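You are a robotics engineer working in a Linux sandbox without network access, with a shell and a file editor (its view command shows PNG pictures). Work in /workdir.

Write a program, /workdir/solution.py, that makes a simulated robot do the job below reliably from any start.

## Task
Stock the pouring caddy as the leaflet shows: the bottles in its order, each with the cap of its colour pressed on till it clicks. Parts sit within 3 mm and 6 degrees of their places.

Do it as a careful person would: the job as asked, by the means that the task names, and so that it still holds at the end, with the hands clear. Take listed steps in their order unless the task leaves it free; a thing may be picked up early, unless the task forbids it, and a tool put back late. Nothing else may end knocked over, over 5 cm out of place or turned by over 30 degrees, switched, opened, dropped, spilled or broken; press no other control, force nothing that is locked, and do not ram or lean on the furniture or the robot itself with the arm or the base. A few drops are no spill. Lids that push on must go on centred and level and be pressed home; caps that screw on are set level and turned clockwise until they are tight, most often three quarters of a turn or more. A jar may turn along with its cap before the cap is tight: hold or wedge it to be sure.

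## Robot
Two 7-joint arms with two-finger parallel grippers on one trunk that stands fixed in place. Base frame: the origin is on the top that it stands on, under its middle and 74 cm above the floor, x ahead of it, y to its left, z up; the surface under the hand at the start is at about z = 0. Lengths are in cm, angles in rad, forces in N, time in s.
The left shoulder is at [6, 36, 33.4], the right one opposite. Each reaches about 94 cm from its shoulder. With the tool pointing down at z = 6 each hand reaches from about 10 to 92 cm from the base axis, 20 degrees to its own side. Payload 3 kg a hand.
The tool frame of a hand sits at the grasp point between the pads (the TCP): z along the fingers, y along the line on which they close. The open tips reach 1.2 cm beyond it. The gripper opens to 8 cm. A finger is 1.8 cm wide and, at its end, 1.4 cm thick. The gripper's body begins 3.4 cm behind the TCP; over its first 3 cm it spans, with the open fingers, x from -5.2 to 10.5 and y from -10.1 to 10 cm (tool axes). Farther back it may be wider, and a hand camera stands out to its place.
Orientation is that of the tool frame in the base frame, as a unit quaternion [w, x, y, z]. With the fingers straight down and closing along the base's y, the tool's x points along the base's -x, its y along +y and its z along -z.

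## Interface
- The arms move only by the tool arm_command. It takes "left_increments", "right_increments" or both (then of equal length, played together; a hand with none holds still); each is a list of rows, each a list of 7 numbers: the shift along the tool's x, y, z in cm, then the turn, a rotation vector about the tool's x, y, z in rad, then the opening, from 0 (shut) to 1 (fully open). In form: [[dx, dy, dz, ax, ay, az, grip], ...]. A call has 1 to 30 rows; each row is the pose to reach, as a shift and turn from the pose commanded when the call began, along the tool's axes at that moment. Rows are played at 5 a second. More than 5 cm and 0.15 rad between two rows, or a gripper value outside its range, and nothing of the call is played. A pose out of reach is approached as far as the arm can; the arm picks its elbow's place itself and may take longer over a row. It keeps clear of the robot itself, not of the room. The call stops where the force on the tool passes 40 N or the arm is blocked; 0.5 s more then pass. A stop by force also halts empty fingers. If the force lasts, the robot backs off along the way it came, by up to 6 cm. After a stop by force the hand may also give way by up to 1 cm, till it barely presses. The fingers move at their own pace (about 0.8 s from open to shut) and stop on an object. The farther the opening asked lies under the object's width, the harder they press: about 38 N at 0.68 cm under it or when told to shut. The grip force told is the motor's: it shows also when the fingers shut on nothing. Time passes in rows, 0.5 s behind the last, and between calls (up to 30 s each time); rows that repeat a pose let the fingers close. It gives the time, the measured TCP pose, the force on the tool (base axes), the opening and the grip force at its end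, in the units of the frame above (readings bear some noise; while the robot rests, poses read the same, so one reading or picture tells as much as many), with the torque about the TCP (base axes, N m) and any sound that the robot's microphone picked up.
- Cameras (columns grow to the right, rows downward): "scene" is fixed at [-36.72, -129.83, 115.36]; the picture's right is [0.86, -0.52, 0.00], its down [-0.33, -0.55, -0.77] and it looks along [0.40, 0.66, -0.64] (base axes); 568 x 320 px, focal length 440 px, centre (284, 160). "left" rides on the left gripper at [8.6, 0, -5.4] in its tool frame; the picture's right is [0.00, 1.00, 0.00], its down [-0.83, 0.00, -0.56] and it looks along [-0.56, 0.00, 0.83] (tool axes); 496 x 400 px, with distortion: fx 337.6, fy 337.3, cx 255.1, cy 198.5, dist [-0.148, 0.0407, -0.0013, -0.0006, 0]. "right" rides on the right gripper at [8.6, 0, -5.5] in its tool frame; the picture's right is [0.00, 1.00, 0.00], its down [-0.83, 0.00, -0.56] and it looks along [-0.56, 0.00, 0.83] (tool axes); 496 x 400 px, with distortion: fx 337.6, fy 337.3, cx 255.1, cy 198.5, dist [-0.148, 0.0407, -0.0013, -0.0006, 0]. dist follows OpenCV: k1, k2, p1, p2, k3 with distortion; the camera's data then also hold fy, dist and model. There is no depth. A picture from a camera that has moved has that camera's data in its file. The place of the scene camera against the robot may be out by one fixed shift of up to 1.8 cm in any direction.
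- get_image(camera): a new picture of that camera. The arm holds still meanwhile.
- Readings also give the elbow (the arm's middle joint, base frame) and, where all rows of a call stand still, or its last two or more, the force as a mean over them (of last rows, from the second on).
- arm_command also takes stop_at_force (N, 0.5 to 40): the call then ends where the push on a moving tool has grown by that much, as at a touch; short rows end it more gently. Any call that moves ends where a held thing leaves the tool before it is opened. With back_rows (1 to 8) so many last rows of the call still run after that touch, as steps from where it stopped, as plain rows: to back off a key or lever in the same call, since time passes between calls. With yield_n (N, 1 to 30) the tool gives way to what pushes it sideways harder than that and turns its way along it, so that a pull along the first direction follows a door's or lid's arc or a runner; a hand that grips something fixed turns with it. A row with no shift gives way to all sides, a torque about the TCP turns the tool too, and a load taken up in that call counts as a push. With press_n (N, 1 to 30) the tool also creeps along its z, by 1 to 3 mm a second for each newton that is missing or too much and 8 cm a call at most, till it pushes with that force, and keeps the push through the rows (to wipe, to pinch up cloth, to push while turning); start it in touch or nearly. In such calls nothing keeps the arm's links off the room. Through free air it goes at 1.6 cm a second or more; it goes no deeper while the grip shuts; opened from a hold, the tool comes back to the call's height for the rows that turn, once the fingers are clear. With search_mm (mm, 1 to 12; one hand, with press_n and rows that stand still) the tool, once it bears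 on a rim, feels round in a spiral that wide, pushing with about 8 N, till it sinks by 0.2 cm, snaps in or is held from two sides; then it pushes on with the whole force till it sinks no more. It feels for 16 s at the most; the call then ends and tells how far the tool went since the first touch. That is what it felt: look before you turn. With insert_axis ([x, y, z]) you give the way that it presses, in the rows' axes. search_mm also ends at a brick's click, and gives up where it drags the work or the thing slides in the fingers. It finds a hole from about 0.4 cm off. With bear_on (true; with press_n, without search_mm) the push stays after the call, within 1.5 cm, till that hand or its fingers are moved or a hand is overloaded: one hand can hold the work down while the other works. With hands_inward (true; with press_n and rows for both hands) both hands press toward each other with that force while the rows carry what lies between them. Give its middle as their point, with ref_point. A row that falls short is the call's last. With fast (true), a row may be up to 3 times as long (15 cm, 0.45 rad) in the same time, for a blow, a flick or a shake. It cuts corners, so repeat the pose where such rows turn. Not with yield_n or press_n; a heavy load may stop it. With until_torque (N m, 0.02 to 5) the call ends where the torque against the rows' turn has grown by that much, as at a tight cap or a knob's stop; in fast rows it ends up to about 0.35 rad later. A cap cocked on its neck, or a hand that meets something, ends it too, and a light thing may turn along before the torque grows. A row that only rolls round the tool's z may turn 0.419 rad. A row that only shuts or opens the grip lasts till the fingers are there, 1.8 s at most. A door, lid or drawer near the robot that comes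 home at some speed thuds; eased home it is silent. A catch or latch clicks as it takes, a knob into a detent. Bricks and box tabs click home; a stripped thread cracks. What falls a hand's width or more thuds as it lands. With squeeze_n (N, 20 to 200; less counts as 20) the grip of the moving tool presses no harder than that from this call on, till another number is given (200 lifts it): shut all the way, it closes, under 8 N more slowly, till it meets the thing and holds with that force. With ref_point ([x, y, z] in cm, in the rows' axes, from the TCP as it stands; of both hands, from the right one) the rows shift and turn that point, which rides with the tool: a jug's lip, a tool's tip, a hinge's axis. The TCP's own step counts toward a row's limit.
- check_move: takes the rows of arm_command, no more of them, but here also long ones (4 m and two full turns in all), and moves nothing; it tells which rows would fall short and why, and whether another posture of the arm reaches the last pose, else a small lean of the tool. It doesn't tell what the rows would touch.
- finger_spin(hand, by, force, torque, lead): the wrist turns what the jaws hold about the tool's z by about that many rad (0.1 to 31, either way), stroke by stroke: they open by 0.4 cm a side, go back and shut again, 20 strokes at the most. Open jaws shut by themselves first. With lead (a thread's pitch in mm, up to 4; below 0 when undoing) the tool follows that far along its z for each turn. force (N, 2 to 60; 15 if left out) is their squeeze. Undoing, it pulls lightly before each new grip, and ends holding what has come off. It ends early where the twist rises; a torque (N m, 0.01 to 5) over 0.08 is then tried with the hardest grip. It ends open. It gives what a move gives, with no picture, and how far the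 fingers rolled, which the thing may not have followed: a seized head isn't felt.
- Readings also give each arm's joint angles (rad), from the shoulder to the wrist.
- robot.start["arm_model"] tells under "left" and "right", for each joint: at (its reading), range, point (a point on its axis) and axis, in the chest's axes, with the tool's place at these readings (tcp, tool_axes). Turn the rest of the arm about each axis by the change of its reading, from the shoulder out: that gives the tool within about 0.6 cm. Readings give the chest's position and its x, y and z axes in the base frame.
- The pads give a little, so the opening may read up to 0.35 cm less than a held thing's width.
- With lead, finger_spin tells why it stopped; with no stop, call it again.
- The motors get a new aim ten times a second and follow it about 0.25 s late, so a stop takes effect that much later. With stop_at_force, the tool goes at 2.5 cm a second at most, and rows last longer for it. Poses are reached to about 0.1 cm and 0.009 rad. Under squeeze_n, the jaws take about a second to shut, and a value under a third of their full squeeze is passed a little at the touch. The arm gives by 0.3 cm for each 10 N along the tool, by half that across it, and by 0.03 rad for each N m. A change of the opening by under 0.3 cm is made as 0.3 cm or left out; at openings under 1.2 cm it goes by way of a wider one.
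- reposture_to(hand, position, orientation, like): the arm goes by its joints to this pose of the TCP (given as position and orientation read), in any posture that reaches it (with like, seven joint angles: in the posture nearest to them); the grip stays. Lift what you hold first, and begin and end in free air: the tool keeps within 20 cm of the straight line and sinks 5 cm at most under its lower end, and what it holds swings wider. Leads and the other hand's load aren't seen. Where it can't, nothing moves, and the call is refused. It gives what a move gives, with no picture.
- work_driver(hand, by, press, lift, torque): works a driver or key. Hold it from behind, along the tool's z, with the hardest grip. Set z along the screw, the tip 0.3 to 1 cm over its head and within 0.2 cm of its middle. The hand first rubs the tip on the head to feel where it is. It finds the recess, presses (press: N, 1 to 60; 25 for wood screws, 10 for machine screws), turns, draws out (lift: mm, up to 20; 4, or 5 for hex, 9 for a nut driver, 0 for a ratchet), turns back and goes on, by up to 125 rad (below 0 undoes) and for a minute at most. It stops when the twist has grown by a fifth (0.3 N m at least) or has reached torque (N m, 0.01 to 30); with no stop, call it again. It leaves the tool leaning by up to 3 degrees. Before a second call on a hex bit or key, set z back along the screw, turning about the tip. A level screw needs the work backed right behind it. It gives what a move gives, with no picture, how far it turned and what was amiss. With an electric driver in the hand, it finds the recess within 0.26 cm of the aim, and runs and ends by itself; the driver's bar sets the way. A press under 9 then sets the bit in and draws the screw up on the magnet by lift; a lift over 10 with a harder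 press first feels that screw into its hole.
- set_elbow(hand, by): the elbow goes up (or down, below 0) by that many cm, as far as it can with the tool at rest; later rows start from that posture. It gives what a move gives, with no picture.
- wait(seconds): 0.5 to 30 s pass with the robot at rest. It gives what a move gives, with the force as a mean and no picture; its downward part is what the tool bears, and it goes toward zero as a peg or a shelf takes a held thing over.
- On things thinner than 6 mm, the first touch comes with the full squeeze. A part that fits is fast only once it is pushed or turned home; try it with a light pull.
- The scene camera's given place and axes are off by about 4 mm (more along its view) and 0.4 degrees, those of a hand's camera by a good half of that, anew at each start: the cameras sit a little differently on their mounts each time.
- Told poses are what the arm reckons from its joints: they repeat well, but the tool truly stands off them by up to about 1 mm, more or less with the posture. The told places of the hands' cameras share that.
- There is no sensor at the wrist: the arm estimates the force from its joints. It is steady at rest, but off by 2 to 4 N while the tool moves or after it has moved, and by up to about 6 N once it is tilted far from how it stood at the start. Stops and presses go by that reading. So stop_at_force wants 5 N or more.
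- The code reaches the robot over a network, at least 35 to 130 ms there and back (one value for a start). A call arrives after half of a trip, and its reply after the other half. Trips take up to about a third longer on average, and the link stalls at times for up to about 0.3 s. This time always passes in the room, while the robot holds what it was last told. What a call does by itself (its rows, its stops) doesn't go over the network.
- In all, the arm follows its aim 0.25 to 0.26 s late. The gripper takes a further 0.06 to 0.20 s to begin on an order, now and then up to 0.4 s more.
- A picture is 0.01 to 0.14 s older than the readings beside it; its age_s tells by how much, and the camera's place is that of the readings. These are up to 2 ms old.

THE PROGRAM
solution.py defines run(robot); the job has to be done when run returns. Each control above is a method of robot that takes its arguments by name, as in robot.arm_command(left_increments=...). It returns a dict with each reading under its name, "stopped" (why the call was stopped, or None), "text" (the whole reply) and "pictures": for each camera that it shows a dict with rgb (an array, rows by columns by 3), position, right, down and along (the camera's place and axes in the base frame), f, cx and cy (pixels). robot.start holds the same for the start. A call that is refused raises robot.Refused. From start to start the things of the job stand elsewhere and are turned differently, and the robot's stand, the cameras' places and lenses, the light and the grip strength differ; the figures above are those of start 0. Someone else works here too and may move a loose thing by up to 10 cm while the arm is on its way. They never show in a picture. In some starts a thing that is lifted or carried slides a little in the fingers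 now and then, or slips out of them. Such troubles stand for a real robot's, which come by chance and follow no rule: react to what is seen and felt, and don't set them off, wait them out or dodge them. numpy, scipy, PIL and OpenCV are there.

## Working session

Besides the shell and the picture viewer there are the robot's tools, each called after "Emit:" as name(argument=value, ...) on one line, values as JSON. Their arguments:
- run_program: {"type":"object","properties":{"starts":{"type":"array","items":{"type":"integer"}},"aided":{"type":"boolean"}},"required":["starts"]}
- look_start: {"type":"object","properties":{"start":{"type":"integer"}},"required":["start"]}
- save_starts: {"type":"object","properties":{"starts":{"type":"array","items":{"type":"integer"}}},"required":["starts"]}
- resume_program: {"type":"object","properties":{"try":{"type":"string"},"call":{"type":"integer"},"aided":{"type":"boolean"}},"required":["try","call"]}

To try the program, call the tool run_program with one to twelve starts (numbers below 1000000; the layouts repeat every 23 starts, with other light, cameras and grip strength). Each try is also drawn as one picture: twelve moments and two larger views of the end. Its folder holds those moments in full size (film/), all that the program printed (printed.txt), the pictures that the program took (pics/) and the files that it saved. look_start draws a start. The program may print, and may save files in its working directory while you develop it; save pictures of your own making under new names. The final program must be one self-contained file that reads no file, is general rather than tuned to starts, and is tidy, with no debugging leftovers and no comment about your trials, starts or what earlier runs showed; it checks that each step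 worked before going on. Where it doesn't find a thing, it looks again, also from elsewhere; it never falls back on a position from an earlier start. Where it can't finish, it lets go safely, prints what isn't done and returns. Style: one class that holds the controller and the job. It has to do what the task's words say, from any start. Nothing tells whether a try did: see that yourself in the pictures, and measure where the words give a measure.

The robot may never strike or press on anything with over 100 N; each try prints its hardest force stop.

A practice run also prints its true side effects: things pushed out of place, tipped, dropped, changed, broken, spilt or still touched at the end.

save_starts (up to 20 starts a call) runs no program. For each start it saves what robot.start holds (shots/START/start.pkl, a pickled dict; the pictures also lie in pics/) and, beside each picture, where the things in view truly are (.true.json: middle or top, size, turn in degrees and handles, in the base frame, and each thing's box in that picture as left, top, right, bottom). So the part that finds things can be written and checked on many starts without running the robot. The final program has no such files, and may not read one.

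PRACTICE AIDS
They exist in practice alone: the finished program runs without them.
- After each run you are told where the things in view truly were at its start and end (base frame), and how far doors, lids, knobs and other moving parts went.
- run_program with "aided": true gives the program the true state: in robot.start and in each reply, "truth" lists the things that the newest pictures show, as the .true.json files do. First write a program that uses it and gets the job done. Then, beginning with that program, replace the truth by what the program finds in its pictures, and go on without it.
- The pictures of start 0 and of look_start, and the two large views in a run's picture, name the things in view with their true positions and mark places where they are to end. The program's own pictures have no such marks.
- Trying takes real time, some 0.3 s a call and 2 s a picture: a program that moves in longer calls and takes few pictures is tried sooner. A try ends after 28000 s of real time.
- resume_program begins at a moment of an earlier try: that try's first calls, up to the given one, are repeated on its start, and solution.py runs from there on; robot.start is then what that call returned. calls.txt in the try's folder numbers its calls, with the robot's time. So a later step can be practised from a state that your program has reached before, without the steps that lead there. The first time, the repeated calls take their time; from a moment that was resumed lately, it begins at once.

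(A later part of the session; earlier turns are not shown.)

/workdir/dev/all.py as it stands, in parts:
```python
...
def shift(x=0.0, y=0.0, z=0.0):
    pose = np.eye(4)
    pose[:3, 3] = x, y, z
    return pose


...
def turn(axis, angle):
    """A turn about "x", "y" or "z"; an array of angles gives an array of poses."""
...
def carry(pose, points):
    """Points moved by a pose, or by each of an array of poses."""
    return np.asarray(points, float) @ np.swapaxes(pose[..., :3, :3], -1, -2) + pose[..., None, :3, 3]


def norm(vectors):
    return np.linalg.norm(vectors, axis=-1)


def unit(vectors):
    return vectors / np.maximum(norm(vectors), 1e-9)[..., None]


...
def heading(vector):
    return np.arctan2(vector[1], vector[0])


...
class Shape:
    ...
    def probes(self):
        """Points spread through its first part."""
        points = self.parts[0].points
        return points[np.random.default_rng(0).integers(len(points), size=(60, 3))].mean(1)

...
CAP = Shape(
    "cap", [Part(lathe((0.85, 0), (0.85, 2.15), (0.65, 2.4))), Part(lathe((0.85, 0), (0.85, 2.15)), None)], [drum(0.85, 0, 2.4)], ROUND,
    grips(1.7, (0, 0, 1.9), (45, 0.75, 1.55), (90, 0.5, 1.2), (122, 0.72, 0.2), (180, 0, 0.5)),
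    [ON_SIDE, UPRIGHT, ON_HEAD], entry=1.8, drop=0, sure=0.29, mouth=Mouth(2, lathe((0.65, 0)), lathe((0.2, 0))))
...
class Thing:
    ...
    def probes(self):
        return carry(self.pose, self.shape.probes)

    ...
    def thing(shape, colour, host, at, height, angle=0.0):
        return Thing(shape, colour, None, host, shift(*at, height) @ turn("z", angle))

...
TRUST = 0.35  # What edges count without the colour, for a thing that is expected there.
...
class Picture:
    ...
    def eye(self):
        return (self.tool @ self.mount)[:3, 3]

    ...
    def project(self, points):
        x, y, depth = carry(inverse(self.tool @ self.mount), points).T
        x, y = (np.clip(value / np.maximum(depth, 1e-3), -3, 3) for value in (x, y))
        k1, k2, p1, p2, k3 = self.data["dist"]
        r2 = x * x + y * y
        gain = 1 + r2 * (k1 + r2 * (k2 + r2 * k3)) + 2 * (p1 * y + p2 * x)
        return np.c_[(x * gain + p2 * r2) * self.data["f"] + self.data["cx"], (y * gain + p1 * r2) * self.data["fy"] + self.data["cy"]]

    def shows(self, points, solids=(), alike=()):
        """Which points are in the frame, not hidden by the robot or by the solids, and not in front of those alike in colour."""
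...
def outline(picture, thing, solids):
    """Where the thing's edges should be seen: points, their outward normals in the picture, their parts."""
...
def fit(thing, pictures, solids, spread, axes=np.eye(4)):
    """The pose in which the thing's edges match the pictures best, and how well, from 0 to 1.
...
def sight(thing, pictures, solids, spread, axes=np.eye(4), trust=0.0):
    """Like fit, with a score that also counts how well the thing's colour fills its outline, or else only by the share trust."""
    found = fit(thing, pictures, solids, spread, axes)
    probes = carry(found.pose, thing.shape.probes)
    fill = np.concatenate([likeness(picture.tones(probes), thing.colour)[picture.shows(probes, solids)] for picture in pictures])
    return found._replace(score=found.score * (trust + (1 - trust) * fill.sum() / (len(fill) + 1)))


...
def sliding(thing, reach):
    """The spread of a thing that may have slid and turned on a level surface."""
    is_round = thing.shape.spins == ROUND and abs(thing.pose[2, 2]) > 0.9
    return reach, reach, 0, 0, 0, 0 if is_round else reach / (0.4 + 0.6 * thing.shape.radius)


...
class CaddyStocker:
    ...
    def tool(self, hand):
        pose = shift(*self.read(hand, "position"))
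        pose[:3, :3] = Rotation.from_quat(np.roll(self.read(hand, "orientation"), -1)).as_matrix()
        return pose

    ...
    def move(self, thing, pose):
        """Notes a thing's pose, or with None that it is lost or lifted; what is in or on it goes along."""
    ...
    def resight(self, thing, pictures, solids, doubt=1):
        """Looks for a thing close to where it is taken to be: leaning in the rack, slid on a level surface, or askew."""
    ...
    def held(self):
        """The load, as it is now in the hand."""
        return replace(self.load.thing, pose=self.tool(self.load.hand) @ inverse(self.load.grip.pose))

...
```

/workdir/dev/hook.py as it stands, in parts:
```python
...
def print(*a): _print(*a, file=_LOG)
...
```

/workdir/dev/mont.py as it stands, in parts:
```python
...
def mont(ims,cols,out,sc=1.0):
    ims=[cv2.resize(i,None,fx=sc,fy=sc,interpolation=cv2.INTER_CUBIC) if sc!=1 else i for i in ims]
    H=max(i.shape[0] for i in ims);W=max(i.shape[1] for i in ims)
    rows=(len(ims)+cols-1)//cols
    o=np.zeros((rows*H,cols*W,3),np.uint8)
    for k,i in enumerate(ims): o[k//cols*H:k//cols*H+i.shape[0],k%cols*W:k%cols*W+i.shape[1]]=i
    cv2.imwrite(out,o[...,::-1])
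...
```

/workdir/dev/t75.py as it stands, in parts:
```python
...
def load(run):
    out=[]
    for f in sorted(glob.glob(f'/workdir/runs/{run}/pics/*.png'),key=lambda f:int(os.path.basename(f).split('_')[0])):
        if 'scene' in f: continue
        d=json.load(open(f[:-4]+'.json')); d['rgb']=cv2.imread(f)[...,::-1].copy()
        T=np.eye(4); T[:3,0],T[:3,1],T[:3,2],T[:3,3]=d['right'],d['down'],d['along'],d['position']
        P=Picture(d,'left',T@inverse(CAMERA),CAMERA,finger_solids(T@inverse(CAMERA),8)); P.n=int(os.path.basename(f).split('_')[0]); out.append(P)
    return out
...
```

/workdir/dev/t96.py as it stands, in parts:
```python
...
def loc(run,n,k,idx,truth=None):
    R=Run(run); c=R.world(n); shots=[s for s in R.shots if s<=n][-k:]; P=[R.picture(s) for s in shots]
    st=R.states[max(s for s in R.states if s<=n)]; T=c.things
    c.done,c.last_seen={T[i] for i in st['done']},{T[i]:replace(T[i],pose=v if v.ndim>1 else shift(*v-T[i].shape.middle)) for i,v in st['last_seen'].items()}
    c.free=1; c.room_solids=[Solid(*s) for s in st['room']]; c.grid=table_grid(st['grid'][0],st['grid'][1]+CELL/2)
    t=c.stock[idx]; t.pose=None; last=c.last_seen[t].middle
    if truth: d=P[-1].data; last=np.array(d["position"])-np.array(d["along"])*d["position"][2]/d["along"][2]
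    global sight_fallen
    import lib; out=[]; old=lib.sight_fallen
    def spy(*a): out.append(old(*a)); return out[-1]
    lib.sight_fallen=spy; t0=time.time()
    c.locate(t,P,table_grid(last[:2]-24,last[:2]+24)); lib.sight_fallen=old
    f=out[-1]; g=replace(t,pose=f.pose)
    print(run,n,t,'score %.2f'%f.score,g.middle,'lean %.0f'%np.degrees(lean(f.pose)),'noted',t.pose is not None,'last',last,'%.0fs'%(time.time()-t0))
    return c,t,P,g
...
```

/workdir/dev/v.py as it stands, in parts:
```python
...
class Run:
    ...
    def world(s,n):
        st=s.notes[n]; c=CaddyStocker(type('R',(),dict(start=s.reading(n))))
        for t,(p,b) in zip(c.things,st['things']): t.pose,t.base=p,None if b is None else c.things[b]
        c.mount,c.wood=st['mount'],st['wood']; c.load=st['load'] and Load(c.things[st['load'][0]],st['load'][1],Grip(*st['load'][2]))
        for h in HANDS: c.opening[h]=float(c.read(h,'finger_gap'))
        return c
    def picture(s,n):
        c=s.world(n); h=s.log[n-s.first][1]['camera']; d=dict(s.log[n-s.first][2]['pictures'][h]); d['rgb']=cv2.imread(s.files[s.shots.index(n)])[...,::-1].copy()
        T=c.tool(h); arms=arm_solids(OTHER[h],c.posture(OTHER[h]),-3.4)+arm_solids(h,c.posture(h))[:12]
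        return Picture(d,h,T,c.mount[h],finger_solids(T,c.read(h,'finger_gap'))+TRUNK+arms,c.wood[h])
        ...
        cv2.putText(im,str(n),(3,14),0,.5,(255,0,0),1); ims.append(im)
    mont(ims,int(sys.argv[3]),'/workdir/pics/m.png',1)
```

```bash
cd /workdir; cat src/60_seeing.py
```

```text
    # ---- seeing

    def calibrate(self, hand, data):
        """Measures how the camera sits on its hand, from where it shows the open pads."""
        self.pad_views[hand].append(Picture(data, hand, np.eye(4), CAMERA, []))
        found = fit(Thing(PADS, "black", np.eye(4)), self.pad_views[hand], [], (0.14, 0.14, 0.3, 0.0015, 0.0015, 0.0015), CAMERA)
        if found.score > 0.5:
            self.mount[hand][:] = inverse(found.pose) @ CAMERA

    def picture(self, hand):
        self.call("wait", seconds=0.5)
        data = self.robot.get_image(camera=hand)["pictures"][hand]
        if self.read(hand, "finger_gap") > FULL_GAP - 0.05 and len(self.pad_views[hand]) < 5:
            self.calibrate(hand, data)
        arms = arm_solids(OTHER[hand], self.posture(OTHER[hand]), -3.4) + arm_solids(hand, self.posture(hand))[:12]
        fingers = [solid for side in HANDS for solid in finger_solids(self.tool(side), self.read(side, "finger_gap"))]
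        picture = Picture(data, hand, self.tool(hand), self.mount[hand], TRUNK + arms + fingers, self.wood[hand])
        picture.balance(self.solids())
        self.wood[hand] = picture.wood
        return picture

    def look(self, points, distance, slants, headings=around(12), without=(), earlier=(), hands=None):
        """A picture from the place that shows most of the points, away from where the earlier ones were taken."""
        eyes = np.array([shift(*points.mean(0)) @ turn("z", angle) @ turn("y", -slant) @ shift(z=distance)
                         for slant in slants for angle in headings]) @ DOWN @ turn("z", np.pi / 2)
        tools, solids = eyes @ inverse(CAMERA), self.solids(*without)
        shown = np.array([replace(self.pad_views["left"][0], tool=tool, robot=TRUNK + finger_solids(tool, FULL_GAP))
                         .shows(points, solids).mean() for tool in tools])
        view_costs = 8 * (1 - shown) + sum(4 * np.exp(-3 * norm(eyes[:, :3, 3] - old.eye) / distance) for old in earlier)
        for _ in range(4):
            options = []
            for hand in hands or ([self.load.hand] if self.load else HANDS):
                postures, index = solve_postures(hand, tools, 33)
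                park = self.posture(OTHER[hand]) if self.carries(OTHER[hand]) else self.parks(OTHER[hand])[0]
                costs, scene = self.effort(hand, postures, park) + view_costs[index], self.scene(hand, park, CRUISE - 1.5)
                for batch in np.array_split(np.argsort(costs), len(costs) // 150 + 1) if len(costs) else ():
                    free = batch[arm_room(hand, postures[batch], self.spheres(hand), *scene) > 1.5]
                    if len(free):
                        options.append((costs[free[0]], hand, postures[free[0]], park))
                        break
            if options:
                _, hand, posture, park = min(options)
                with suppress(Setback):
                    self.travel(hand, posture, park)
                    return self.picture(hand)
        raise Setback("no place to look from")

    def overview(self, places, distance, slants=(0, 0.25, 0.5), earlier=()):
        """Pictures of the table around each of the places that can be looked at."""
        pictures = []
        for place in places:
            points = table_grid(np.subtract(place, 0.4 * distance), np.add(place, 0.45 * distance), 0.1 * distance).reshape(-1, 3)
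            with suppress(Setback):
                pictures.append(self.look(points, distance, slants, earlier=earlier))
                pictures[-1].robot += self.held().solids if self.load else []
        return pictures

    def look_round(self, place, distance, earlier=()):
        """Pictures of the table around a place from above and from two sides, other than the earlier ones."""
        pictures = []
        for slants in ((0, 0.25, 0.4), (0.5, 0.7), (0.5, 0.7)):
            pictures += self.overview([place], distance, slants, [*earlier, *pictures])
        return pictures

    def move(self, thing, pose):
        """Notes a thing's pose, or with None that it is lost or lifted; what is in or on it goes along."""
        old, thing.pose = thing.pose, pose
        if old is not None:
            self.last_seen[thing] = replace(thing, pose=old)
        for rider in self.things:
            if rider.base is thing and pose is not None and rider in self.done:
                self.move(rider, rider.goal)
            elif rider.base is thing and rider.pose is not None:
                self.move(rider, None if pose is None else pose @ inverse(old) @ rider.pose)

    def note(self, thing, sighting, base=None):
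        """Takes a sighting for true if it is clear enough, and tells if it is; less will do in a seat, and for a caddy with things in it."""
        if base and base is thing.host:
            is_clear = sighting.score > max((0.4 if thing in self.done else 0.7) * thing.shape.sure, thing.shape.chance)
        else:
            is_clear = sighting.score > (0.6 if thing is self.caddy and self.done else 1) * thing.shape.sure
        if is_clear:
            self.move(thing, sighting.pose)
            thing.base = base
        return is_clear

    def alike(self, thing):
        """The solids of what has or may have the same colour as the thing."""
        colours = ("white", "blue", "teal") if thing.colour == "black" else (thing.colour,)
        others = [other for other in self.things if other.colour not in colours or other is thing]
        room = [BEHIND_TABLE, *(self.room_solids if self.free is not None else [])]
        return self.solids(*others) + room + (TRUNK if thing.colour in MUTED else [])

    def sight_resting(self, thing, pictures, grid):
        """The best sighting of a thing in its usual rest somewhere on the grid, and the best one elsewhere."""
        solids = self.solids(thing)
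        poses = likely_poses(thing, thing.shape.rests[0], pictures, grid, solids, solids + TRUNK, 4)
        if thing is self.caddy:  # Seen in part, it also matches the picture one well further on.
            poses = [pose @ shift(x) for pose in poses[:4] for x in (0, -PITCH, PITCH)]
        for reach in (0.7, 0.3):
            sightings = [sight(replace(thing, pose=pose), pictures, solids, sliding(replace(thing, pose=pose), reach)) for pose in poses]
            poses = [sighting.pose for sighting in sightings]
        best = best_of(sightings)
        return best, best_of(rival for rival in sightings if norm((rival.pose - best.pose)[:3, 3]) > 3)

    def spot(self, thing, pictures, grid):
        """Searches the pictures for a thing in its usual rest; tells if it is clearly there."""
        best, _ = self.sight_resting(thing, pictures, grid)
        if best.score:
            self.last_seen[thing] = replace(thing, pose=best.pose)
        return self.note(thing, best)

    def spot_stock(self, pictures, grid):
        """Finds the loose stock: first what is least mistakable, since a thing that is known is not taken for another."""
        def doubt(thing):
            best, rival = self.sight_resting(thing, pictures, grid)
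            return thing.shape is CAP, (rival.score - best.score) / thing.shape.sure

        for thing in sorted((thing for thing in self.stock if thing.shape not in PLATES), key=doubt):
            self.spot(thing, pictures, grid)

    def spot_leaflet(self, pictures, grid):
        """Finds the leaflet's stand by the strip of table that its foot covers."""
        covered = 1 - 2 * colour_map(pictures, "wood", grid, 0, self.solids())
        poses = best_footprints(covered, grid, LEAFLET.points, np.linspace(-0.3, 0.3, 31), 1)
        self.leaflet.pose = poses[0] if poses else None

    def full_rack(self):
        """The rack, which alone hardly stands out from the table, and the plates in it as one shape; and the slot of each plate."""
        plates = (thing for thing in self.stock if thing.shape in PLATES)
        slots = {thing: slot for thing, slot in zip(plates, RACK_SLOTS) if thing.base is self.rack or thing not in self.last_seen}
        parts = [part._replace(points=carry(slot, part.points)) for thing, slot in slots.items() for part in thing.shape.parts]
        solids = [solid for thing, slot in slots.items() for solid in replace(thing, pose=slot).solids]
        return replace(RACK, parts=RACK.parts + parts, solids=RACK.solids + solids), slots

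    def spot_rack(self, pictures, grid):
        """Finds the rack, starting from the first plate in it."""
        whole, slots = self.full_rack()
        solids, sightings = self.solids(self.rack, *slots), []
        for plate in list(slots)[:1]:
            for pose in likely_poses(plate, shift(z=0.5), pictures, grid, solids, (), 3):
                pose = fit(replace(plate, pose=pose), pictures, solids, (0.4, 0.4, 0, 0, 0, 0.15)).pose
                guesses = [pose @ flip @ inverse(slots[twin]) for flip in plate.shape.turns for twin in slots if twin.shape is plate.shape]
                sightings += [fit(Thing(whole, "teal", guess), pictures, solids, (0.3, 0.3, 0, 0, 0, 0.06)) for guess in guesses]
        if self.note(self.rack, best_of(sightings)):
            for thing, slot in slots.items():
                thing.pose, thing.base = self.rack.pose @ slot, self.rack

    def survey(self):
        """Finds the caddy, then the leaflet, the stock and the bounds of the room."""
        pictures = []
        for place in itertools.product((27, 40, 15), (12, -15, 42, -42)):
            pictures += self.overview([place], 48)
            if pictures and self.spot(self.caddy, pictures, table_grid((0, -70), (60, 80))):
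                break
        else:
            raise Setback("the caddy was not found")
        y = self.caddy.middle[1]
        self.grid = table_grid((-6, y - 70), (80, y + 70))
        places = [(x, y + side) for side, rows in zip((42, 14, -14, -42), itertools.cycle(((18, 50), (50, 18)))) for x in rows]
        pictures += self.overview(places, 46)
        self.spot(self.caddy, pictures, self.grid)
        near = self.grid[20:-25, 40:-30]
        self.spot_leaflet(pictures, table_grid((36, y - 40), (64, y + 40)))
        self.spot_rack(pictures, near)
        self.spot_stock(pictures, near)
        self.find_lost(self.caddy)
        self.free, room = chart_table(pictures, self.grid, self.solids())
        self.room_solids = room + (UNSEEN_ROOM[1:2] if self.leaflet.pose is None else [])

    def refit_caddy(self, pictures):
        if self.caddy.pose is not None:
            self.note(self.caddy, sight(self.caddy, pictures, self.solids(self.caddy), sliding(self.caddy, 0.3)))

    def refit_rack(self, pictures):
        """Follows the rack in case it has been pushed, if the pictures show enough of it."""
        if self.rack.pose is not None and sum(picture.shows(self.rack.probes).mean() for picture in pictures) > 2:
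            whole, slots = self.full_rack()
            poses = self.rack.pose @ shifts([(x, y, 0) for x in (-2, 0, 2) for y in (-1, 0, 1)])
            for reach in (0.7, 0.3):
                sightings = [fit(Thing(whole, "teal", pose), pictures, self.solids(self.rack, *slots), sliding(self.rack, reach)) for pose in poses]
                poses = [sighting.pose for sighting in sightings]
            self.note(self.rack, best_of(sightings))

    def find(self, thing):
        """Looks for a lost thing: around where it was last, then all over the table, from ever new sides."""
        y, last = self.grid[..., 1].mean(), self.last_seen.get(thing)
        places = [] if last is None else [(last.middle[:2], 36), (last.middle[:2], 28)]
        pictures = []
        for place, distance in places + [((x, y + side), 38) for side in (0, 34, -34) for x in (52, 20)]:
            pictures += self.look_round(place, distance, pictures)
            if pictures:
                self.locate(thing, pictures[-6:], table_grid(np.subtract(place, 24), np.add(place, 24)))
            if thing.pose is not None:
                if last is not None and norm(thing.middle - last.middle) < 0.5:
                    self.faint.add(thing)
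                if thing.shape.mouth:
                    self.unfaced.add(thing)
                self.given_up.discard(thing)
                return
        self.missed[thing].clear()
        self.given_up.add(thing)
        raise Setback(f"the {thing} was not found")

    def locate(self, thing, pictures, grid):
        """Notes where the pictures show a lost thing: in its seat, in the rack, or anyhow and anywhere on the grid."""
        if thing is self.caddy:
            self.spot(thing, pictures, self.grid)
        elif thing is self.rack or thing.shape in PLATES and thing not in self.last_seen:
            self.spot_rack(pictures, self.grid)
        else:
            self.refit_caddy(pictures)
            self.refit_rack(pictures)
            seated, racked = self.sight_seated(thing, pictures), self.sight_racked(thing, pictures)
            fallen = sight_fallen(self.last_seen.get(thing, thing), pictures, grid, self.solids(), self.alike(thing), self.missed[thing])
            best = clearest(best_of((seated if seated.score > thing.shape.chance else racked, racked)), fallen)
            if best is seated or best is racked:
                self.note(thing, best, thing.host if best is seated else self.rack)
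            elif self.note(thing, best) and self.caddy.pose is not None:
                is_sunk = (np.abs(carry(inverse(self.caddy.pose) @ best.pose, thing.shape.skin)) < CADDY.parts[0].points.max(0) - 0.5).all(1).any()
                thing.base = self.caddy if is_sunk and abs(best.pose[2, 2]) > 0.95 else None

    def find_lost(self, due):
        """Finds what has got lost, since it may be in the way; only the thing that is due must be found."""
        for thing in self.things:
            if thing.pose is None and thing is not self.leaflet and not (self.load and self.load.thing is thing):
                if thing in (due, self.caddy):
                    self.find(thing)
                elif thing not in self.done | self.given_up:
                    with suppress(Setback):
                        self.find(thing)

    def sight_racked(self, thing, pictures):
        """The best sighting of the thing in a free slot of the rack."""
        slots = self.rack.pose @ RACK_SLOTS if self.rack.pose is not None and thing.shape in PLATES else ()
        taken = [other.pose[:3, 3] for other in self.stock if other.base is self.rack and other.pose is not None]
        return best_of(self.resight(replace(thing, pose=slot, base=self.rack), pictures, self.solids())
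                       for slot in slots if all(norm(slot[:3, 3] - foot) > 2 for foot in taken))

    def sight_seated(self, thing, pictures):
        """The best sighting of the thing in its seat or stuck on its way in."""
        def at(height, aside, along):
            spread = aside, aside, along, aside / 4, aside / 4, 0.02 * (thing.shape.spins < ROUND)
            return sight(replace(thing, pose=shift(z=height) @ thing.goal), pictures, self.solids(thing), spread)

        if not self.is_ready(thing):
            return best_of(())
        return clearest(best_of(at(0, aside, 0.05) for aside in (0.06, 0.12)), *(at(share * thing.shape.entry, 0.12, 0.4) for share in (0.5, 1)))

    def resight(self, thing, pictures, solids, doubt=1):
        """Looks for a thing close to where it is taken to be: leaning in the rack, slid on a level surface, or askew."""
        if thing.base is self.rack:
            return sight(thing, pictures, solids, doubt * np.array((0.08, 0.04, 0.04, 0.025, 0.012, 0.01)), thing.pose, TRUST)
        if thing.is_level:
            return sight(thing, pictures, solids, sliding(thing, 0.3 * doubt), trust=TRUST)
        askew, level = sight(thing, pictures, solids, *tumbling(thing, 0.15 * doubt), TRUST), laid_down(thing.shape, thing.pose)
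        if thing.base or apart(thing.shape, thing.pose, level) > 1:
            return askew
        return clearest(self.resight(replace(thing, pose=level), pictures, solids, doubt), askew)

    def review(self, picture, wanted):
        """Refits the wanted thing and the loose ones in a picture, and notices those that are gone from their places."""
        lost = []
        for thing in self.things:
            if thing.pose is None or thing is self.leaflet or thing.base and thing is not wanted:
                continue
            solids = self.solids(thing) + (self.held().solids if self.load else [])
            shown = picture.shows(thing.probes, solids)
            least = 0.7 if thing is not wanted else 0.05 if thing is self.caddy else 0.3
            if shown.mean() > least and norm(picture.eye - thing.middle) < 40:
                if thing is self.caddy and unit(picture.eye - thing.probes[shown].mean(0))[2] < 0.5:
                    continue  # A grazing view tells little about how far off it is.
                found = self.resight(thing, [picture], solids)
                if thing is wanted and found.score < thing.shape.sure:
                    found = clearest(found, self.resight(thing, [picture], solids, 3))
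                is_bare = likeness(picture.tones(thing.probes[shown]), "wood").mean() > 0.6
                if found.score > 0.5 * thing.shape.sure:
                    self.move(thing, found.pose)
                elif shown.mean() > 0.7 and thing.base in (None, self.rack) and thing not in self.faint and (thing is wanted or is_bare):
                    lost.append(thing)
        for thing in lost:
            self.move(thing, None)
        if lost:
            raise Setback(f"the {lost[0]} is no longer where it was")

    def face(self, thing):
        """Finds out on which side a hollow thing has its mouth, by looking at the sides that may have it until it shows."""
        shape, pictures = thing.shape, []
        twins = shift(*shape.middle) @ turn("y", around(shape.mouth.twins)) @ shift(*-shape.middle)
        evidence, headings = np.zeros(len(twins)), around(24)
        for _ in range(5):
            doubtful = twins[evidence > evidence.max() - 0.1]
            outwards = unit(carry(thing.pose @ doubtful, shape.mouth.rim).mean(1) - thing.middle)
            is_facing = ((turn("z", headings) @ turn("y", -0.7))[:, :3, 2] @ outwards.T).max(1) > 0.5
            if len(doubtful) == 1 and evidence.max() > 0 or not is_facing.any():
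                break
            try:
                pictures.append(self.look(thing.probes, 27, (0.6, 0.75), headings[is_facing], [thing], pictures))
            except Setback:
                return
            self.review(pictures[-1], thing)
            evidence += [openness(pictures[-1], replace(thing, pose=thing.pose @ twin), self.solids(thing)) for twin in twins]
        thing.pose = thing.pose @ twins[np.argmax(evidence)]
        self.unfaced.discard(thing)
```

```bash
cd /workdir; cat dev/hook.py | head -120
```

```text
# ==== DEV HOOK (not in the final build)
import pickle as _pickle, time as _time, traceback as _tb, base64 as _b64, zlib as _zlib
np.set_printoptions(precision=2, suppress=True, linewidth=220)
_LOG = open("log.txt", "w", buffering=1) if __name__ != "__off__" else None
_print = print
def print(*a): _print(*a, file=_LOG)
_NAMES = {"caddy": "pouring caddy", "split cup": "split cup", "divider": "cup divider", "stirrer": "paint stirrer",
          "measuring cup": "measuring cup", "strainer": "flower strainer", "canvas": "small black canvas"}


class _Recorder:
    def __init__(self, robot, first=0):
        self._r, self.log, self.n = robot, [], first
        self.Refused, self.start = robot.Refused, robot.start
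        self.log.append(("start", {}, self.slim(robot.start)))
        self.truth = robot.start.get("truth")
        self.first = first

    @staticmethod
    def slim(r):
        r = dict(r)
        if r.get("pictures"):
            r["pictures"] = {c: {k: v for k, v in p.items() if k != "rgb"} for c, p in r["pictures"].items()}
        return r

    def __getattr__(self, name):
        def f(**kw):
            self.n += 1
            try:
                r = getattr(self._r, name)(**kw)
            except self._r.Refused as e:
                self.log.append((name, kw, str(e))); print(f"  [{self.n}] REFUSED", name, str(e)[:150])
                raise
            self.log.append((name, kw, self.slim(r)))
            if r.get("truth") is not None: self.truth = r["truth"]
            if r.get("stopped"): print(f"  [{self.n}] STOP {name}: {r['stopped'].split('; the commanded')[0].replace('the force on the tool changed by as much as was asked', 'touch')}")
            if r.get("heard"): print(f"  [{self.n}] HEARD {r['heard']}")
            for line in (r.get("text") or "").split("\n"):
                if line and not line.startswith(("head pan", "clock", "left", "right", "chest", "stops so far", "heard")) and name != "get_image" and "stopped" not in line[:10].lower(): print(f"  [{self.n}] TEXT {line[:200]}")
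            return r
        return f


_clearest, _scores = clearest, []
def clearest(*s):
    _scores.append(np.array([x.score for x in s])); return _clearest(*s)


_openness, _open = openness, []
def openness(*a):
    _open.append(_openness(*a)); return _open[-1]


class _Dev(CaddyStocker):
    current = None
    notes, states, t0 = [], {}, _time.time()

    def say(self, *a):
        print(f"  [{self.robot.n}]", *a)

    def true_of(self, thing, near):
        name = _NAMES.get(thing.shape.name) or f"{thing.colour} {'paint bottle' if thing.shape is BOTTLE else 'spout cap'}"
        T = [t for t in self.robot.truth or [] if t["name"] == name]
        return min(T, key=lambda t: norm(np.array(t["centre"]) - near), default=None)

    def err(self, thing):
        if thing is None or thing.pose is None: return ""
        t = self.true_of(thing, thing.middle)
        return f"{thing} err {thing.middle - t['centre']} tilt {t['tilt']}" if t else ""

    def plain(self):
        index = lambda t: None if t is None else self.things.index(t)
        return dict(things=[(t.pose, index(t.base)) for t in self.things], mount={h: m.copy() for h, m in self.mount.items()},
                    load=self.load and (index(self.load.thing), self.load.hand, tuple(self.load.grip)), wood=dict(self.wood))

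    def picture(self, hand):
        p = super().picture(hand)
        self.notes.append((self.robot.n, self.plain()))
        return p

    def plan_pick(self, thing, avoid=()):
        t = _time.process_time(); r = super().plan_pick(thing, avoid)
        if not r: return self.say(f"no pick for {thing} {thing.middle}")
        self.say(f"pick {thing} {thing.middle} {r.hand} lean {np.degrees(lean(r.pose @ r.grip.pose @ DOWN)):.0f} w{r.grip.width} cost {r.cost:.1f} q{r.posture} cpu {_time.process_time() - t:.1f}")
        return r

    def drag(self, thing, way, pull):
        self.say(f"drag {thing} {thing.middle} {way.hand} lean {np.degrees(lean(way.pose)):.0f} pull {pull} from {way.pose[:3, 3]}")
        super().drag(thing, way, pull)
        self.say(f"dragged to {self.tool(way.hand)[:3, 3]} F {self.read(way.hand, 'wrist_force')}")

    def resight(self, thing, picture, solids, doubt=1):
        r = super().resight(thing, picture, solids, doubt)
        if thing is self.current or r.score < 0.6 * thing.shape.sure or thing is self.caddy and norm((r.pose - thing.pose)[:3, 3]) > 0.15: self.say(f"resight {thing} {r.score:.2f} d {six_of(inverse(thing.pose) @ r.pose) * (1, 1, 1, 57.3, 57.3, 57.3)}")
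        return r

    def settle(self, hand, goal, point, tolerance):
        n = self.robot.n; super().settle(hand, goal, point, tolerance)
        self.say(f"settle x{self.robot.n - n} miss {(carry(goal, [point]) - carry(self.tool(hand), [point]))[0]} rot {six_of(inverse(goal) @ self.tool(hand))[3:] * 57.3}", self.err(self.current) if not self.load else "")

    def aim(self, host):
        g = self.load.grip.pose; h = host and host.pose
        _scores.clear(); super().aim(host)
        d = six_of(inverse(self.load.grip.pose) @ g)
        self.say(f"aim {_scores[0]} gap {self.read(self.load.hand, 'finger_gap'):.2f} dgrip {d[:3]} {d[3:] * 57.3} dhost {host and (host.pose - h)[:3, 3]}", self.err(self.held()), self.err(host))

    def place(self, put, host):
        self.say(f"put {'seat' if host else 'stopover'} {put.pose[:3, 3]} cost {put.cost:.1f} q{put.posture}")
        super().place(put, host)

    def set_fingers(self, hand, opening, **options):
        if self.load and opening > 0 and self.load.thing.host.pose is not None:
            self.say(f"release at {self.held().pose[:3, 3] - self.load.thing.goal[:3, 3]} F {self.read(hand, 'wrist_force')}")
        super().set_fingers(hand, opening, **options)

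    def edge_in(self, rim):
        self._rim = rim
        try: return super().edge_in(rim)
```

```bash
cd /workdir/dev; cat > t105.py <<'E'
"caddy estimate error per picture: jumps"
from v import *
for d in sorted(glob.glob('/workdir/runs/03[02]_start*')):
    name=os.path.basename(d); R=Run(name); tr=None; errs=[]; k=R.first; out=[]
    prev=None
    for i,(nm,kw,r) in enumerate(R.log):
        n=i+R.first
        if isinstance(r,dict) and r.get('truth'):
            for t in r['truth']:
                if t['name']=='pouring caddy': tr=t
        if n in R.notes and tr and R.notes[n]['things'][0][0] is not None:
            P=R.notes[n]['things'][0][0]; a=np.radians(tr['turn']) if 'turn' in tr else None
            e=P[:2,3]-np.array(tr['centre'][:2]); h=heading(P[:3,0])
            errs.append((n,*e,h))
    E=np.array(errs); E[:,3]=(E[:,3]-np.median(E[:,3]))*15
    med=np.median(E[:,1:3],0); dev=norm(E[:,1:3])+0*np.abs(E[:,3]); ends=np.maximum(norm(E[:,1:3]+np.c_[E[:,3],0*E[:,3]]),norm(E[:,1:3]-np.c_[E[:,3],0*E[:,3]]))
    bad=E[ends>0.28]
    print(name,'med',med.round(2),'p90 %.2f max %.2f'%(np.percentile(ends,90),ends.max()),'bad',len(bad),bad[:1].round(2),bad[-1:,0])
print(tr)
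E
export OMP_NUM_THREADS=1; python3 t105.py
```

```text
030_start80 med [ 0.18 -0.05] p90 0.38 max 0.62 bad 79 [[67.   -0.18 -0.19 -0.03]] [699.]
030_start81 med [-0.02  0.  ] p90 0.22 max 0.31 bad 4 [[662.     0.26   0.    -0.05]] [686.]
030_start82 med [-0.02  0.02] p90 0.31 max 0.36 bad 40 [[277.     0.33   0.07   0.02]] [501.]
030_start83 med [ 0.01 -0.06] p90 0.22 max 47.48 bad 8 [[11.    0.21 -2.79 47.19]] [39.]
030_start84 med [ 0.11 -0.05] p90 0.44 max 0.44 bad 81 [[12.   -0.15 -0.3  -0.01]] [842.]
030_start85 med [0.05 0.09] p90 0.37 max 0.96 bad 92 [[110.     0.24   0.07  -0.06]] [1787.]
030_start86 med [ 0.02 -0.12] p90 0.41 max 1.04 bad 48 [[85.    0.1  -0.32 -0.02]] [843.]
030_start87 med [-0.07 -0.09] p90 0.25 max 0.36 bad 6 [[110.    -0.18  -0.29  -0.03]] [196.]
030_start88 med [ 0.11 -0.03] p90 0.22 max 0.31 bad 3 [[1079.      0.25   -0.05    0.06]] [1085.]
030_start89 med [-0.01  0.02] p90 0.26 max 0.36 bad 7 [[527.     0.27   0.16   0.06]] [594.]
030_start90 med [-0.07  0.05] p90 0.38 max 0.65 bad 66 [[309.     0.26   0.12  -0.1 ]] [680.]
030_start91 med [ 0.03 -0.05] p90 0.27 max 0.28 bad 4 [[853.     0.23   0.03   0.05]] [872.]
032_start108 med [0.02 0.06] p90 0.47 max 0.49 bad 55 [[606.     0.08  -0.02  -0.27]] [1058.]
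032_start114 med [ 0.16 -0.02] p90 0.22 max 0.27 bad 0 [] []
032_start131 med [0.05 0.06] p90 0.32 max 0.52 bad 22 [[131.     0.     0.27   0.07]] [821.]
032_start137 med [-0.06 -0.03] p90 0.28 max 0.44 bad 16 [[23.    0.2  -0.03 -0.09]] [818.]
032_start92 med [0.09 0.02] p90 0.37 max 0.37 bad 56 [[193.     0.15   0.27  -0.02]] [611.]
032_start96 med [ 0.05 -0.  ] p90 0.23 max 0.25 bad 0 [] []
{'name': 'pouring caddy', 'centre': [30.5, 26.1, 2.1], 'size': [35.6, 15.0, 4.2], 'yaw': -95.0, 'tilt': 0, 'foot_top_z': [0.0, 4.2]}
```

```bash
cd /workdir/dev; cat > t106.py <<'E'
"caddy error jumps"
from v import *
for name in sys.argv[1:]:
    R=Run(name); tr=None; prev=None; print(name); lastpic=None
    for i,(nm,kw,r) in enumerate(R.log):
        n=i+R.first
        if isinstance(r,dict) and r.get('truth'):
            for t in r['truth']:
                if t['name']=='pouring caddy': tr=t
        if n in R.notes and tr and R.notes[n]['things'][0][0] is not None:
            P=R.notes[n]['things'][0][0]
            e=np.r_[P[:2,3]-np.array(tr['centre'][:2]),15*(heading(P[:3,0])-np.radians(tr['yaw']))]
            if prev is not None and norm(e-prev)>0.17: print('   after pic',lastpic,prev.round(2),'->',e.round(2), 'load' if R.notes[lastpic]['load'] else '')
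            prev=e; lastpic=n
E
export OMP_NUM_THREADS=1; python3 t106.py 030_start90 030_start86 030_start80 032_start108 032_start131
```

```text
030_start90
   after pic 299 [-0.08 -0.04 -0.  ] -> [ 0.26  0.12 -0.1 ] load
   after pic 629 [0.36 0.06 0.02] -> [-0.11  0.05  0.04] 
   after pic 650 [-0.11  0.05  0.04] -> [ 0.53  0.01 -0.12] load
   after pic 680 [ 0.53  0.02 -0.12] -> [-0.12  0.01 -0.  ] load
   after pic 885 [-0.19  0.12  0.01] -> [-0.13 -0.08  0.02] load
030_start86
   after pic 82 [-0.11 -0.06 -0.02] -> [ 0.1  -0.32 -0.07] load
   after pic 94 [ 0.05 -0.17 -0.04] -> [ 0.13 -0.36 -0.03] 
   after pic 108 [ 0.13 -0.36 -0.03] -> [ 0.19  0.07 -0.08] 
   after pic 127 [ 0.19  0.07 -0.08] -> [ 0.13 -0.28 -0.05] load
   after pic 138 [ 0.05 -0.15 -0.08] -> [ 0.1  -0.31 -0.1 ] 
   after pic 155 [ 0.1  -0.31 -0.1 ] -> [-0.16  0.05 -0.01] load
   after pic 205 [-0.14 -0.05  0.01] -> [ 0.01  0.15 -0.05] load
   after pic 323 [ 0.02  0.18 -0.05] -> [ 0.13 -0.26 -0.06] load
   after pic 375 [ 0.13 -0.26 -0.06] -> [ 0.76 -0.5   0.1 ] 
   after pic 395 [ 0.76 -0.5   0.1 ] -> [-0.02 -0.43  0.04] load
   after pic 398 [-0.02 -0.43  0.04] -> [-0.07 -0.21 -0.06] load
   after pic 471 [-0.07 -0.21 -0.06] -> [ 0.23 -0.27 -0.12] load
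   after pic 572 [ 0.23 -0.27 -0.12] -> [ 0.45 -0.08 -0.08] load
   after pic 597 [ 0.45 -0.08 -0.08] -> [-0.05 -0.07 -0.05] load
   after pic 627 [-0.03 -0.09 -0.04] -> [ 0.14 -0.02  0.07] load
   after pic 664 [ 0.22 -0.02  0.03] -> [-0.14 -0.04  0.01] load
   after pic 793 [-0.09 -0.13 -0.11] -> [ 0.12 -0.25 -0.03] load
030_start80
   after pic 102 [-0.08 -0.15  0.03] -> [ 0.13 -0.15 -0.  ] load
   after pic 263 [ 0.26 -0.14 -0.01] -> [ 0.23 -0.52 -0.09] 
   after pic 326 [ 0.23 -0.52 -0.09] -> [ 0.09 -0.04  0.01] load
   after pic 380 [ 0.02 -0.    0.1 ] -> [ 0.12 -0.21  0.01] load
   after pic 408 [ 0.12 -0.21  0.01] -> [ 0.2  -0.05  0.11] load
   after pic 515 [ 0.2  -0.05  0.11] -> [ 0.31 -0.16 -0.06] load
   after pic 518 [ 0.31 -0.16 -0.06] -> [ 0.19 -0.16  0.07] load
   after pic 699 [ 0.4  -0.05 -0.06] -> [-0.15 -0.01 -0.  ] load
   after pic 729 [-0.14 -0.04 -0.03] -> [ 0.08  0.02 -0.  ] load
   after pic 796 [0.05 0.08 0.04] -> [-0.08 -0.09 -0.01] load
032_start108
   after pic 218 [-0.1  -0.01  0.2 ] -> [-0.02  0.2   0.06] load
   after pic 473 [0.02 0.04 0.07] -> [0.19 0.13 0.04] load
   after pic 595 [0.22 0.1  0.1 ] -> [ 0.08 -0.02 -0.2 ] load
   after pic 657 [ 0.08 -0.02 -0.2 ] -> [ 0.25  0.   -0.01] load
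   after pic 890 [ 0.28  0.13 -0.1 ] -> [0.06 0.03 0.07] 
   after pic 1024 [-0.04  0.03  0.13] -> [-0.26  0.15  0.21] load
   after pic 1058 [-0.31  0.15  0.23] -> [-0.13  0.08  0.1 ] load
032_start131
   after pic 52 [-0.07 -0.08  0.07] -> [0.03 0.23 0.05] load
   after pic 128 [ 0.07  0.17 -0.03] -> [0.   0.27 0.11] 
   after pic 141 [0.   0.27 0.11] -> [0.16 0.12 0.04] load
   after pic 294 [ 0.25  0.13 -0.  ] -> [0.09 0.09 0.04] load
   after pic 413 [0.05 0.06 0.04] -> [ 0.04 -0.06 -0.1 ] load
   after pic 449 [ 0.04 -0.06 -0.1 ] -> [0.06 0.1  0.04] load
   after pic 661 [ 0.1   0.01 -0.01] -> [-0.15  0.03  0.04] load
   after pic 783 [0.1  0.16 0.05] -> [-0.36  0.33  0.08] load
   after pic 821 [-0.36  0.33  0.08] -> [-0.09  0.04  0.08] load
```

```bash
cd /workdir/dev; cat > t107.py <<'E'
"pictures after which the caddy jumped"
from v import *
ims=[]
for name,n in (('030_start90',299),('030_start90',650),('030_start86',375),('030_start86',572),('030_start80',263),('032_start131',783)):
    R=Run(name); P=R.picture(n); c=R.world(n); t=c.caddy
    solids=c.solids(t)+(c.held().solids if c.load else [])
    f=c.resight(t,[P],solids); shown=P.shows(t.probes,solids)
    im=P.data['rgb'].copy()
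    for pose,col in ((t.pose,(0,255,0)),(f.pose,(255,0,0))):
        pts=outline(P,replace(t,pose=pose),solids)[0]
        for u in P.project(pts): cv2.circle(im,tuple(np.int32(u*16)),12,col,-1,shift=4)
    print(name,n,'shown %.2f'%shown.mean(),'score %.2f'%f.score,'still %.2f'%sight(t,[P],solids,sliding(t,0.03),trust=TRUST).score,(f.pose-t.pose)[:2,3],len(pts),'elev %.2f'%unit(P.eye - t.probes[shown].mean(0))[2])
    ims.append(np.ascontiguousarray(im[::-1,::-1]))
mont(ims,3,'/workdir/pics/m.png',1)
E
export OMP_NUM_THREADS=1; python3 t107.py
```

```text
030_start90 299 shown 0.32 score 0.51 still 0.30 [0.34 0.16] 168 elev 0.56
030_start90 650 shown 0.27 score 0.44 still 0.20 [ 0.64 -0.04] 162 elev 0.58
030_start86 375 shown 0.25 score 0.26 still 0.14 [ 0.63 -0.18] 91 elev 0.40
030_start86 572 shown 0.22 score 0.47 still 0.36 [0.23 0.19] 145 elev 0.57
030_start80 263 shown 0.12 score 0.51 still 0.21 [-0.03 -0.38] 23 elev 0.41
032_start131 783 shown 0.23 score 0.19 still 0.12 [-0.46  0.17] 157 elev 0.50
```

View /workdir/pics/m.png

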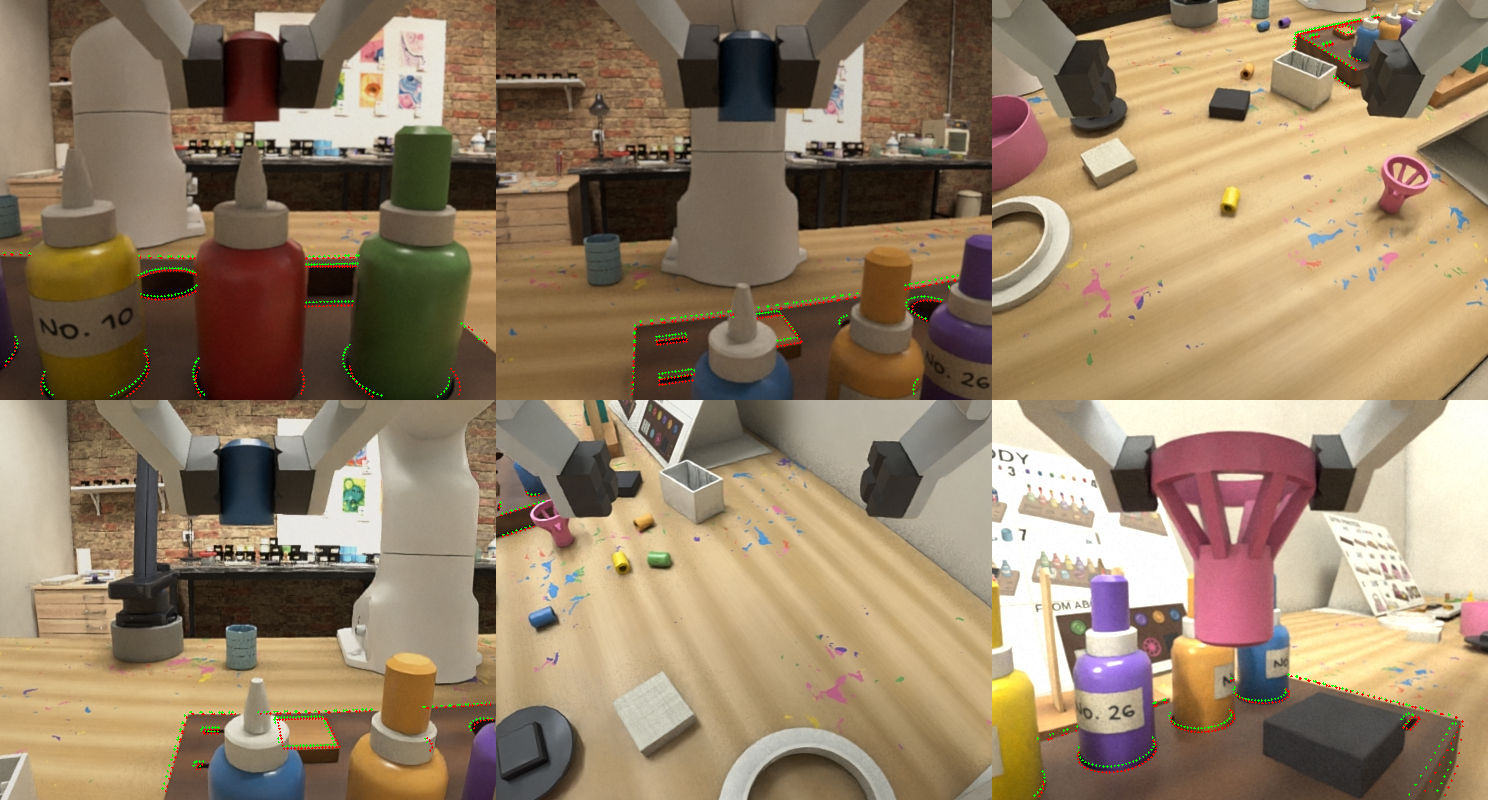

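```bash
cd /workdir/dev; cat > t108.py <<'E'
"caddy refit error by elevation, at aim pictures"
from v import *
rows=[]
for d in sorted(glob.glob('/workdir/runs/03[02]_start*'))[int(sys.argv[1])::2]:
    name=os.path.basename(d); R=Run(name); tr=None
    for i,(nm,kw,r) in enumerate(R.log):
        n=i+R.first
        if isinstance(r,dict) and r.get('truth'):
            for t in r['truth']:
                if t['name']=='pouring caddy': tr=t
        if n in R.notes and tr and R.notes[n]['load'] and R.notes[n]['things'][0][0] is not None and n<1000:
            c=R.world(n)
            if c.load.hand!=kw.get('camera') or c.load.thing.host.pose is None or norm((c.held().pose-c.load.thing.goal)[:2,3])>4: continue
            P=R.picture(n); t=c.caddy; true=shift(*tr['centre'][:2])@turn('z',np.radians(tr['yaw']))
            solids=c.solids(t)+c.held().solids; shown=P.shows(t.probes,solids)
            if shown.mean()<=0.05: continue
            f=c.resight(t,[P],solids); host=c.load.thing
            while host.host is not t: host=host.host
            seat=host.seat[:3,3]; A=turn('z',heading(P.tool[:3,1])-np.pi/2)[:3,:3]
            A=A*np.sign(A[:2,0]@((true@host.seat)[:2,3]-P.eye[:2]))
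            e0=(carry(t.pose,[seat])-carry(true,[seat]))[0]@A; e1=(carry(f.pose,[seat])-carry(true,[seat]))[0]@A
            rows.append((name,n,c.stock.index(c.load.thing),unit(P.eye-t.probes[shown].mean(0))[2],shown.mean(),f.score,*e0[:2],*e1[:2]))
pickle.dump(rows,open(f'/tmp/t108_{sys.argv[1]}.pkl','wb'))
E
export OMP_NUM_THREADS=1 OPENBLAS_NUM_THREADS=1; python3 t108.py 0 & python3 t108.py 1; wait; python3 - <<'E'
import pickle,numpy as np
np.set_printoptions(precision=2,suppress=True)
R=np.array([r[2:] for k in (0,1) for r in pickle.load(open(f'/tmp/t108_{k}.pkl','rb'))])
for nm,sel in (('bottles',R[:,0]<6),('caps',(R[:,0]>=6)&(R[:,0]<12)),('rest',R[:,0]>=12)):
  for a,b in ((0,.4),(.4,.5),(.5,.6),(.6,.7),(.7,.8),(.8,1)):
    S=R[sel&(R[:,1]>=a)&(R[:,1]<b)]
    if len(S): print(nm,a,b,len(S),'before rms',np.sqrt((S[:,4:6]**2).mean(0)),'after mean',S[:,6:8].mean(0),'rms',np.sqrt((S[:,6:8]**2).mean(0)),'max',np.abs(S[:,6:8]).max(0))
E
```

```text
bottles 0 0.4 1 before rms [0.01 0.01] after mean [-0.21  0.04] rms [0.21 0.04] max [0.21 0.04]
bottles 0.4 0.5 2 before rms [0.07 0.08] after mean [-0.09 -0.02] rms [0.17 0.06] max [0.23 0.08]
bottles 0.5 0.6 3 before rms [0.23 0.07] after mean [-0.13 -0.01] rms [0.14 0.04] max [0.18 0.05]
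bottles 0.6 0.7 12 before rms [0.17 0.11] after mean [-0.11 -0.03] rms [0.17 0.1 ] max [0.37 0.2 ]
bottles 0.7 0.8 25 before rms [0.15 0.1 ] after mean [-0.09 -0.01] rms [0.13 0.09] max [0.26 0.26]
bottles 0.8 1 178 before rms [0.11 0.09] after mean [-0.04 -0.02] rms [0.11 0.07] max [0.33 0.23]
caps 0 0.4 30 before rms [0.17 0.26] after mean [-0.16 -0.01] rms [0.19 0.08] max [0.41 0.21]
caps 0.4 0.5 65 before rms [0.19 0.15] after mean [-0.2   0.01] rms [0.23 0.07] max [0.49 0.18]
caps 0.5 0.6 94 before rms [0.17 0.16] after mean [-0.19 -0.01] rms [0.22 0.06] max [0.43 0.19]
caps 0.6 0.7 1 before rms [0.08 0.07] after mean [-0.14  0.02] rms [0.14 0.02] max [0.14 0.02]
rest 0 0.4 4 before rms [0.28 0.03] after mean [-0.19  0.01] rms [0.21 0.04] max [0.34 0.06]
rest 0.5 0.6 5 before rms [0.1  0.11] after mean [-0.17  0.  ] rms [0.24 0.04] max [0.46 0.09]
rest 0.6 0.7 24 before rms [0.14 0.06] after mean [-0.11 -0.02] rms [0.14 0.05] max [0.27 0.13]
rest 0.7 0.8 45 before rms [0.09 0.07] after mean [-0.06 -0.02] rms [0.09 0.06] max [0.22 0.15]
rest 0.8 1 193 before rms [0.14 0.09] after mean [-0.05 -0.02] rms [0.11 0.07] max [0.25 0.22]
```

```bash
cd /workdir/dev; cat > t109.py <<'E'
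"apparent height of the caddy with its true xy, in low views"
from v import *
rows=[]
for d in sorted(glob.glob('/workdir/runs/03[02]_start*'))[int(sys.argv[1])::2]:
    name=os.path.basename(d); R=Run(name); tr=None; out={}
    for i,(nm,kw,r) in enumerate(R.log):
        n=i+R.first
        if isinstance(r,dict) and r.get('truth'):
            for t in r['truth']:
                if t['name']=='pouring caddy': tr=t
        if n in R.notes and tr and R.notes[n]['load'] and R.notes[n]['things'][0][0] is not None and n<1000:
            c=R.world(n)
            if c.load.hand!=kw.get('camera') or c.load.thing.shape is not CAP or norm((c.held().pose-c.load.thing.goal)[:2,3])>4: continue
            P=R.picture(n); t=c.caddy; true=shift(*tr['centre'][:2])@turn('z',np.radians(tr['yaw']))
            c.move(t,true)
            solids=c.solids(t)+c.held().solids
            f=fit(t,[P],solids,(0.03,0.03,0.2,0,0,0.005)); b=c.load.thing.host; g=fit(b,[P],c.solids(b)+c.held().solids,(0.05,0.05,0.2,0,0,0))
            out.setdefault(P.hand,[]).append((f.pose[2,3],(g.pose-b.pose)[2,3]))
    print(name,{h:(np.median(v,0).round(2),np.std(v,0).round(2),len(v)) for h,v in out.items()})
E
export OMP_NUM_THREADS=1 OPENBLAS_NUM_THREADS=1; python3 t109.py 0 > /tmp/a0 & python3 t109.py 1 >/tmp/a1; wait; cat /tmp/a0 /tmp/a1 | sed 's/array//g'
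```

```text
030_start80 {'left': (([-0.11, -0.01]), ([0.05, 0.07]), 10), 'right': (([-0.13,  0.  ]), ([0.02, 0.04]), 4)}
030_start82 {'left': (([-0.13,  0.  ]), ([0.03, 0.02]), 12)}
030_start84 {'right': (([-0.13, -0.06]), ([0.03, 0.05]), 12)}
030_start86 {'left': (([-0.15, -0.01]), ([0.01, 0.02]), 2), 'right': (([-0.18, -0.02]), ([0.05, 0.03]), 10)}
030_start88 {'left': (([-0.06,  0.03]), ([0.01, 0.01]), 10)}
030_start90 {'left': (([-0.18, -0.05]), ([0.04, 0.05]), 10), 'right': (([-0.04,  0.03]), ([0.02, 0.02]), 10)}
032_start108 {'left': (([-0.13, -0.01]), ([0.02, 0.02]), 12)}
032_start131 {'left': (([-0.06,  0.03]), ([0.01, 0.02]), 10), 'right': (([-0.11,  0.05]), ([0.02, 0.02]), 2)}
032_start92 {'left': (([-0.18, -0.02]), ([0.04, 0.04]), 8), 'right': (([-0.09,  0.01]), ([0.02, 0.01]), 4)}
030_start81 {'right': (([-0.08,  0.01]), ([0.04, 0.04]), 14)}
030_start83 {'right': (([-0.02,  0.06]), ([0.03, 0.04]), 10), 'left': (([-0.13,  0.01]), ([0.04, 0.05]), 2)}
030_start85 {'left': (([-0.12, -0.02]), ([0.03, 0.02]), 10)}
030_start87 {'left': (([-0.07,  0.  ]), ([0.04, 0.04]), 8), 'right': (([-0.07,  0.01]), ([0.01, 0.01]), 4)}
030_start89 {'right': (([-0.09,  0.02]), ([0.  , 0.02]), 2), 'left': (([-0.1 , -0.02]), ([0.02, 0.04]), 10)}
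030_start91 {'left': (([-0.1, -0. ]), ([0.02, 0.04]), 10), 'right': (([-0.15, -0.03]), ([0.  , 0.02]), 2)}
032_start114 {'left': (([-0.05,  0.03]), ([0.02, 0.03]), 10), 'right': (([-0.15,  0.03]), ([0.03, 0.02]), 2)}
032_start137 {'left': (([-0.1 ,  0.01]), ([0.02, 0.02]), 10), 'right': (([-0.11,  0.  ]), ([0.02, 0.04]), 2)}
032_start96 {'left': (([-0.06,  0.04]), ([0.02, 0.04]), 8), 'right': (([-0.06,  0.03]), ([0.01, 0.01]), 2)}
```

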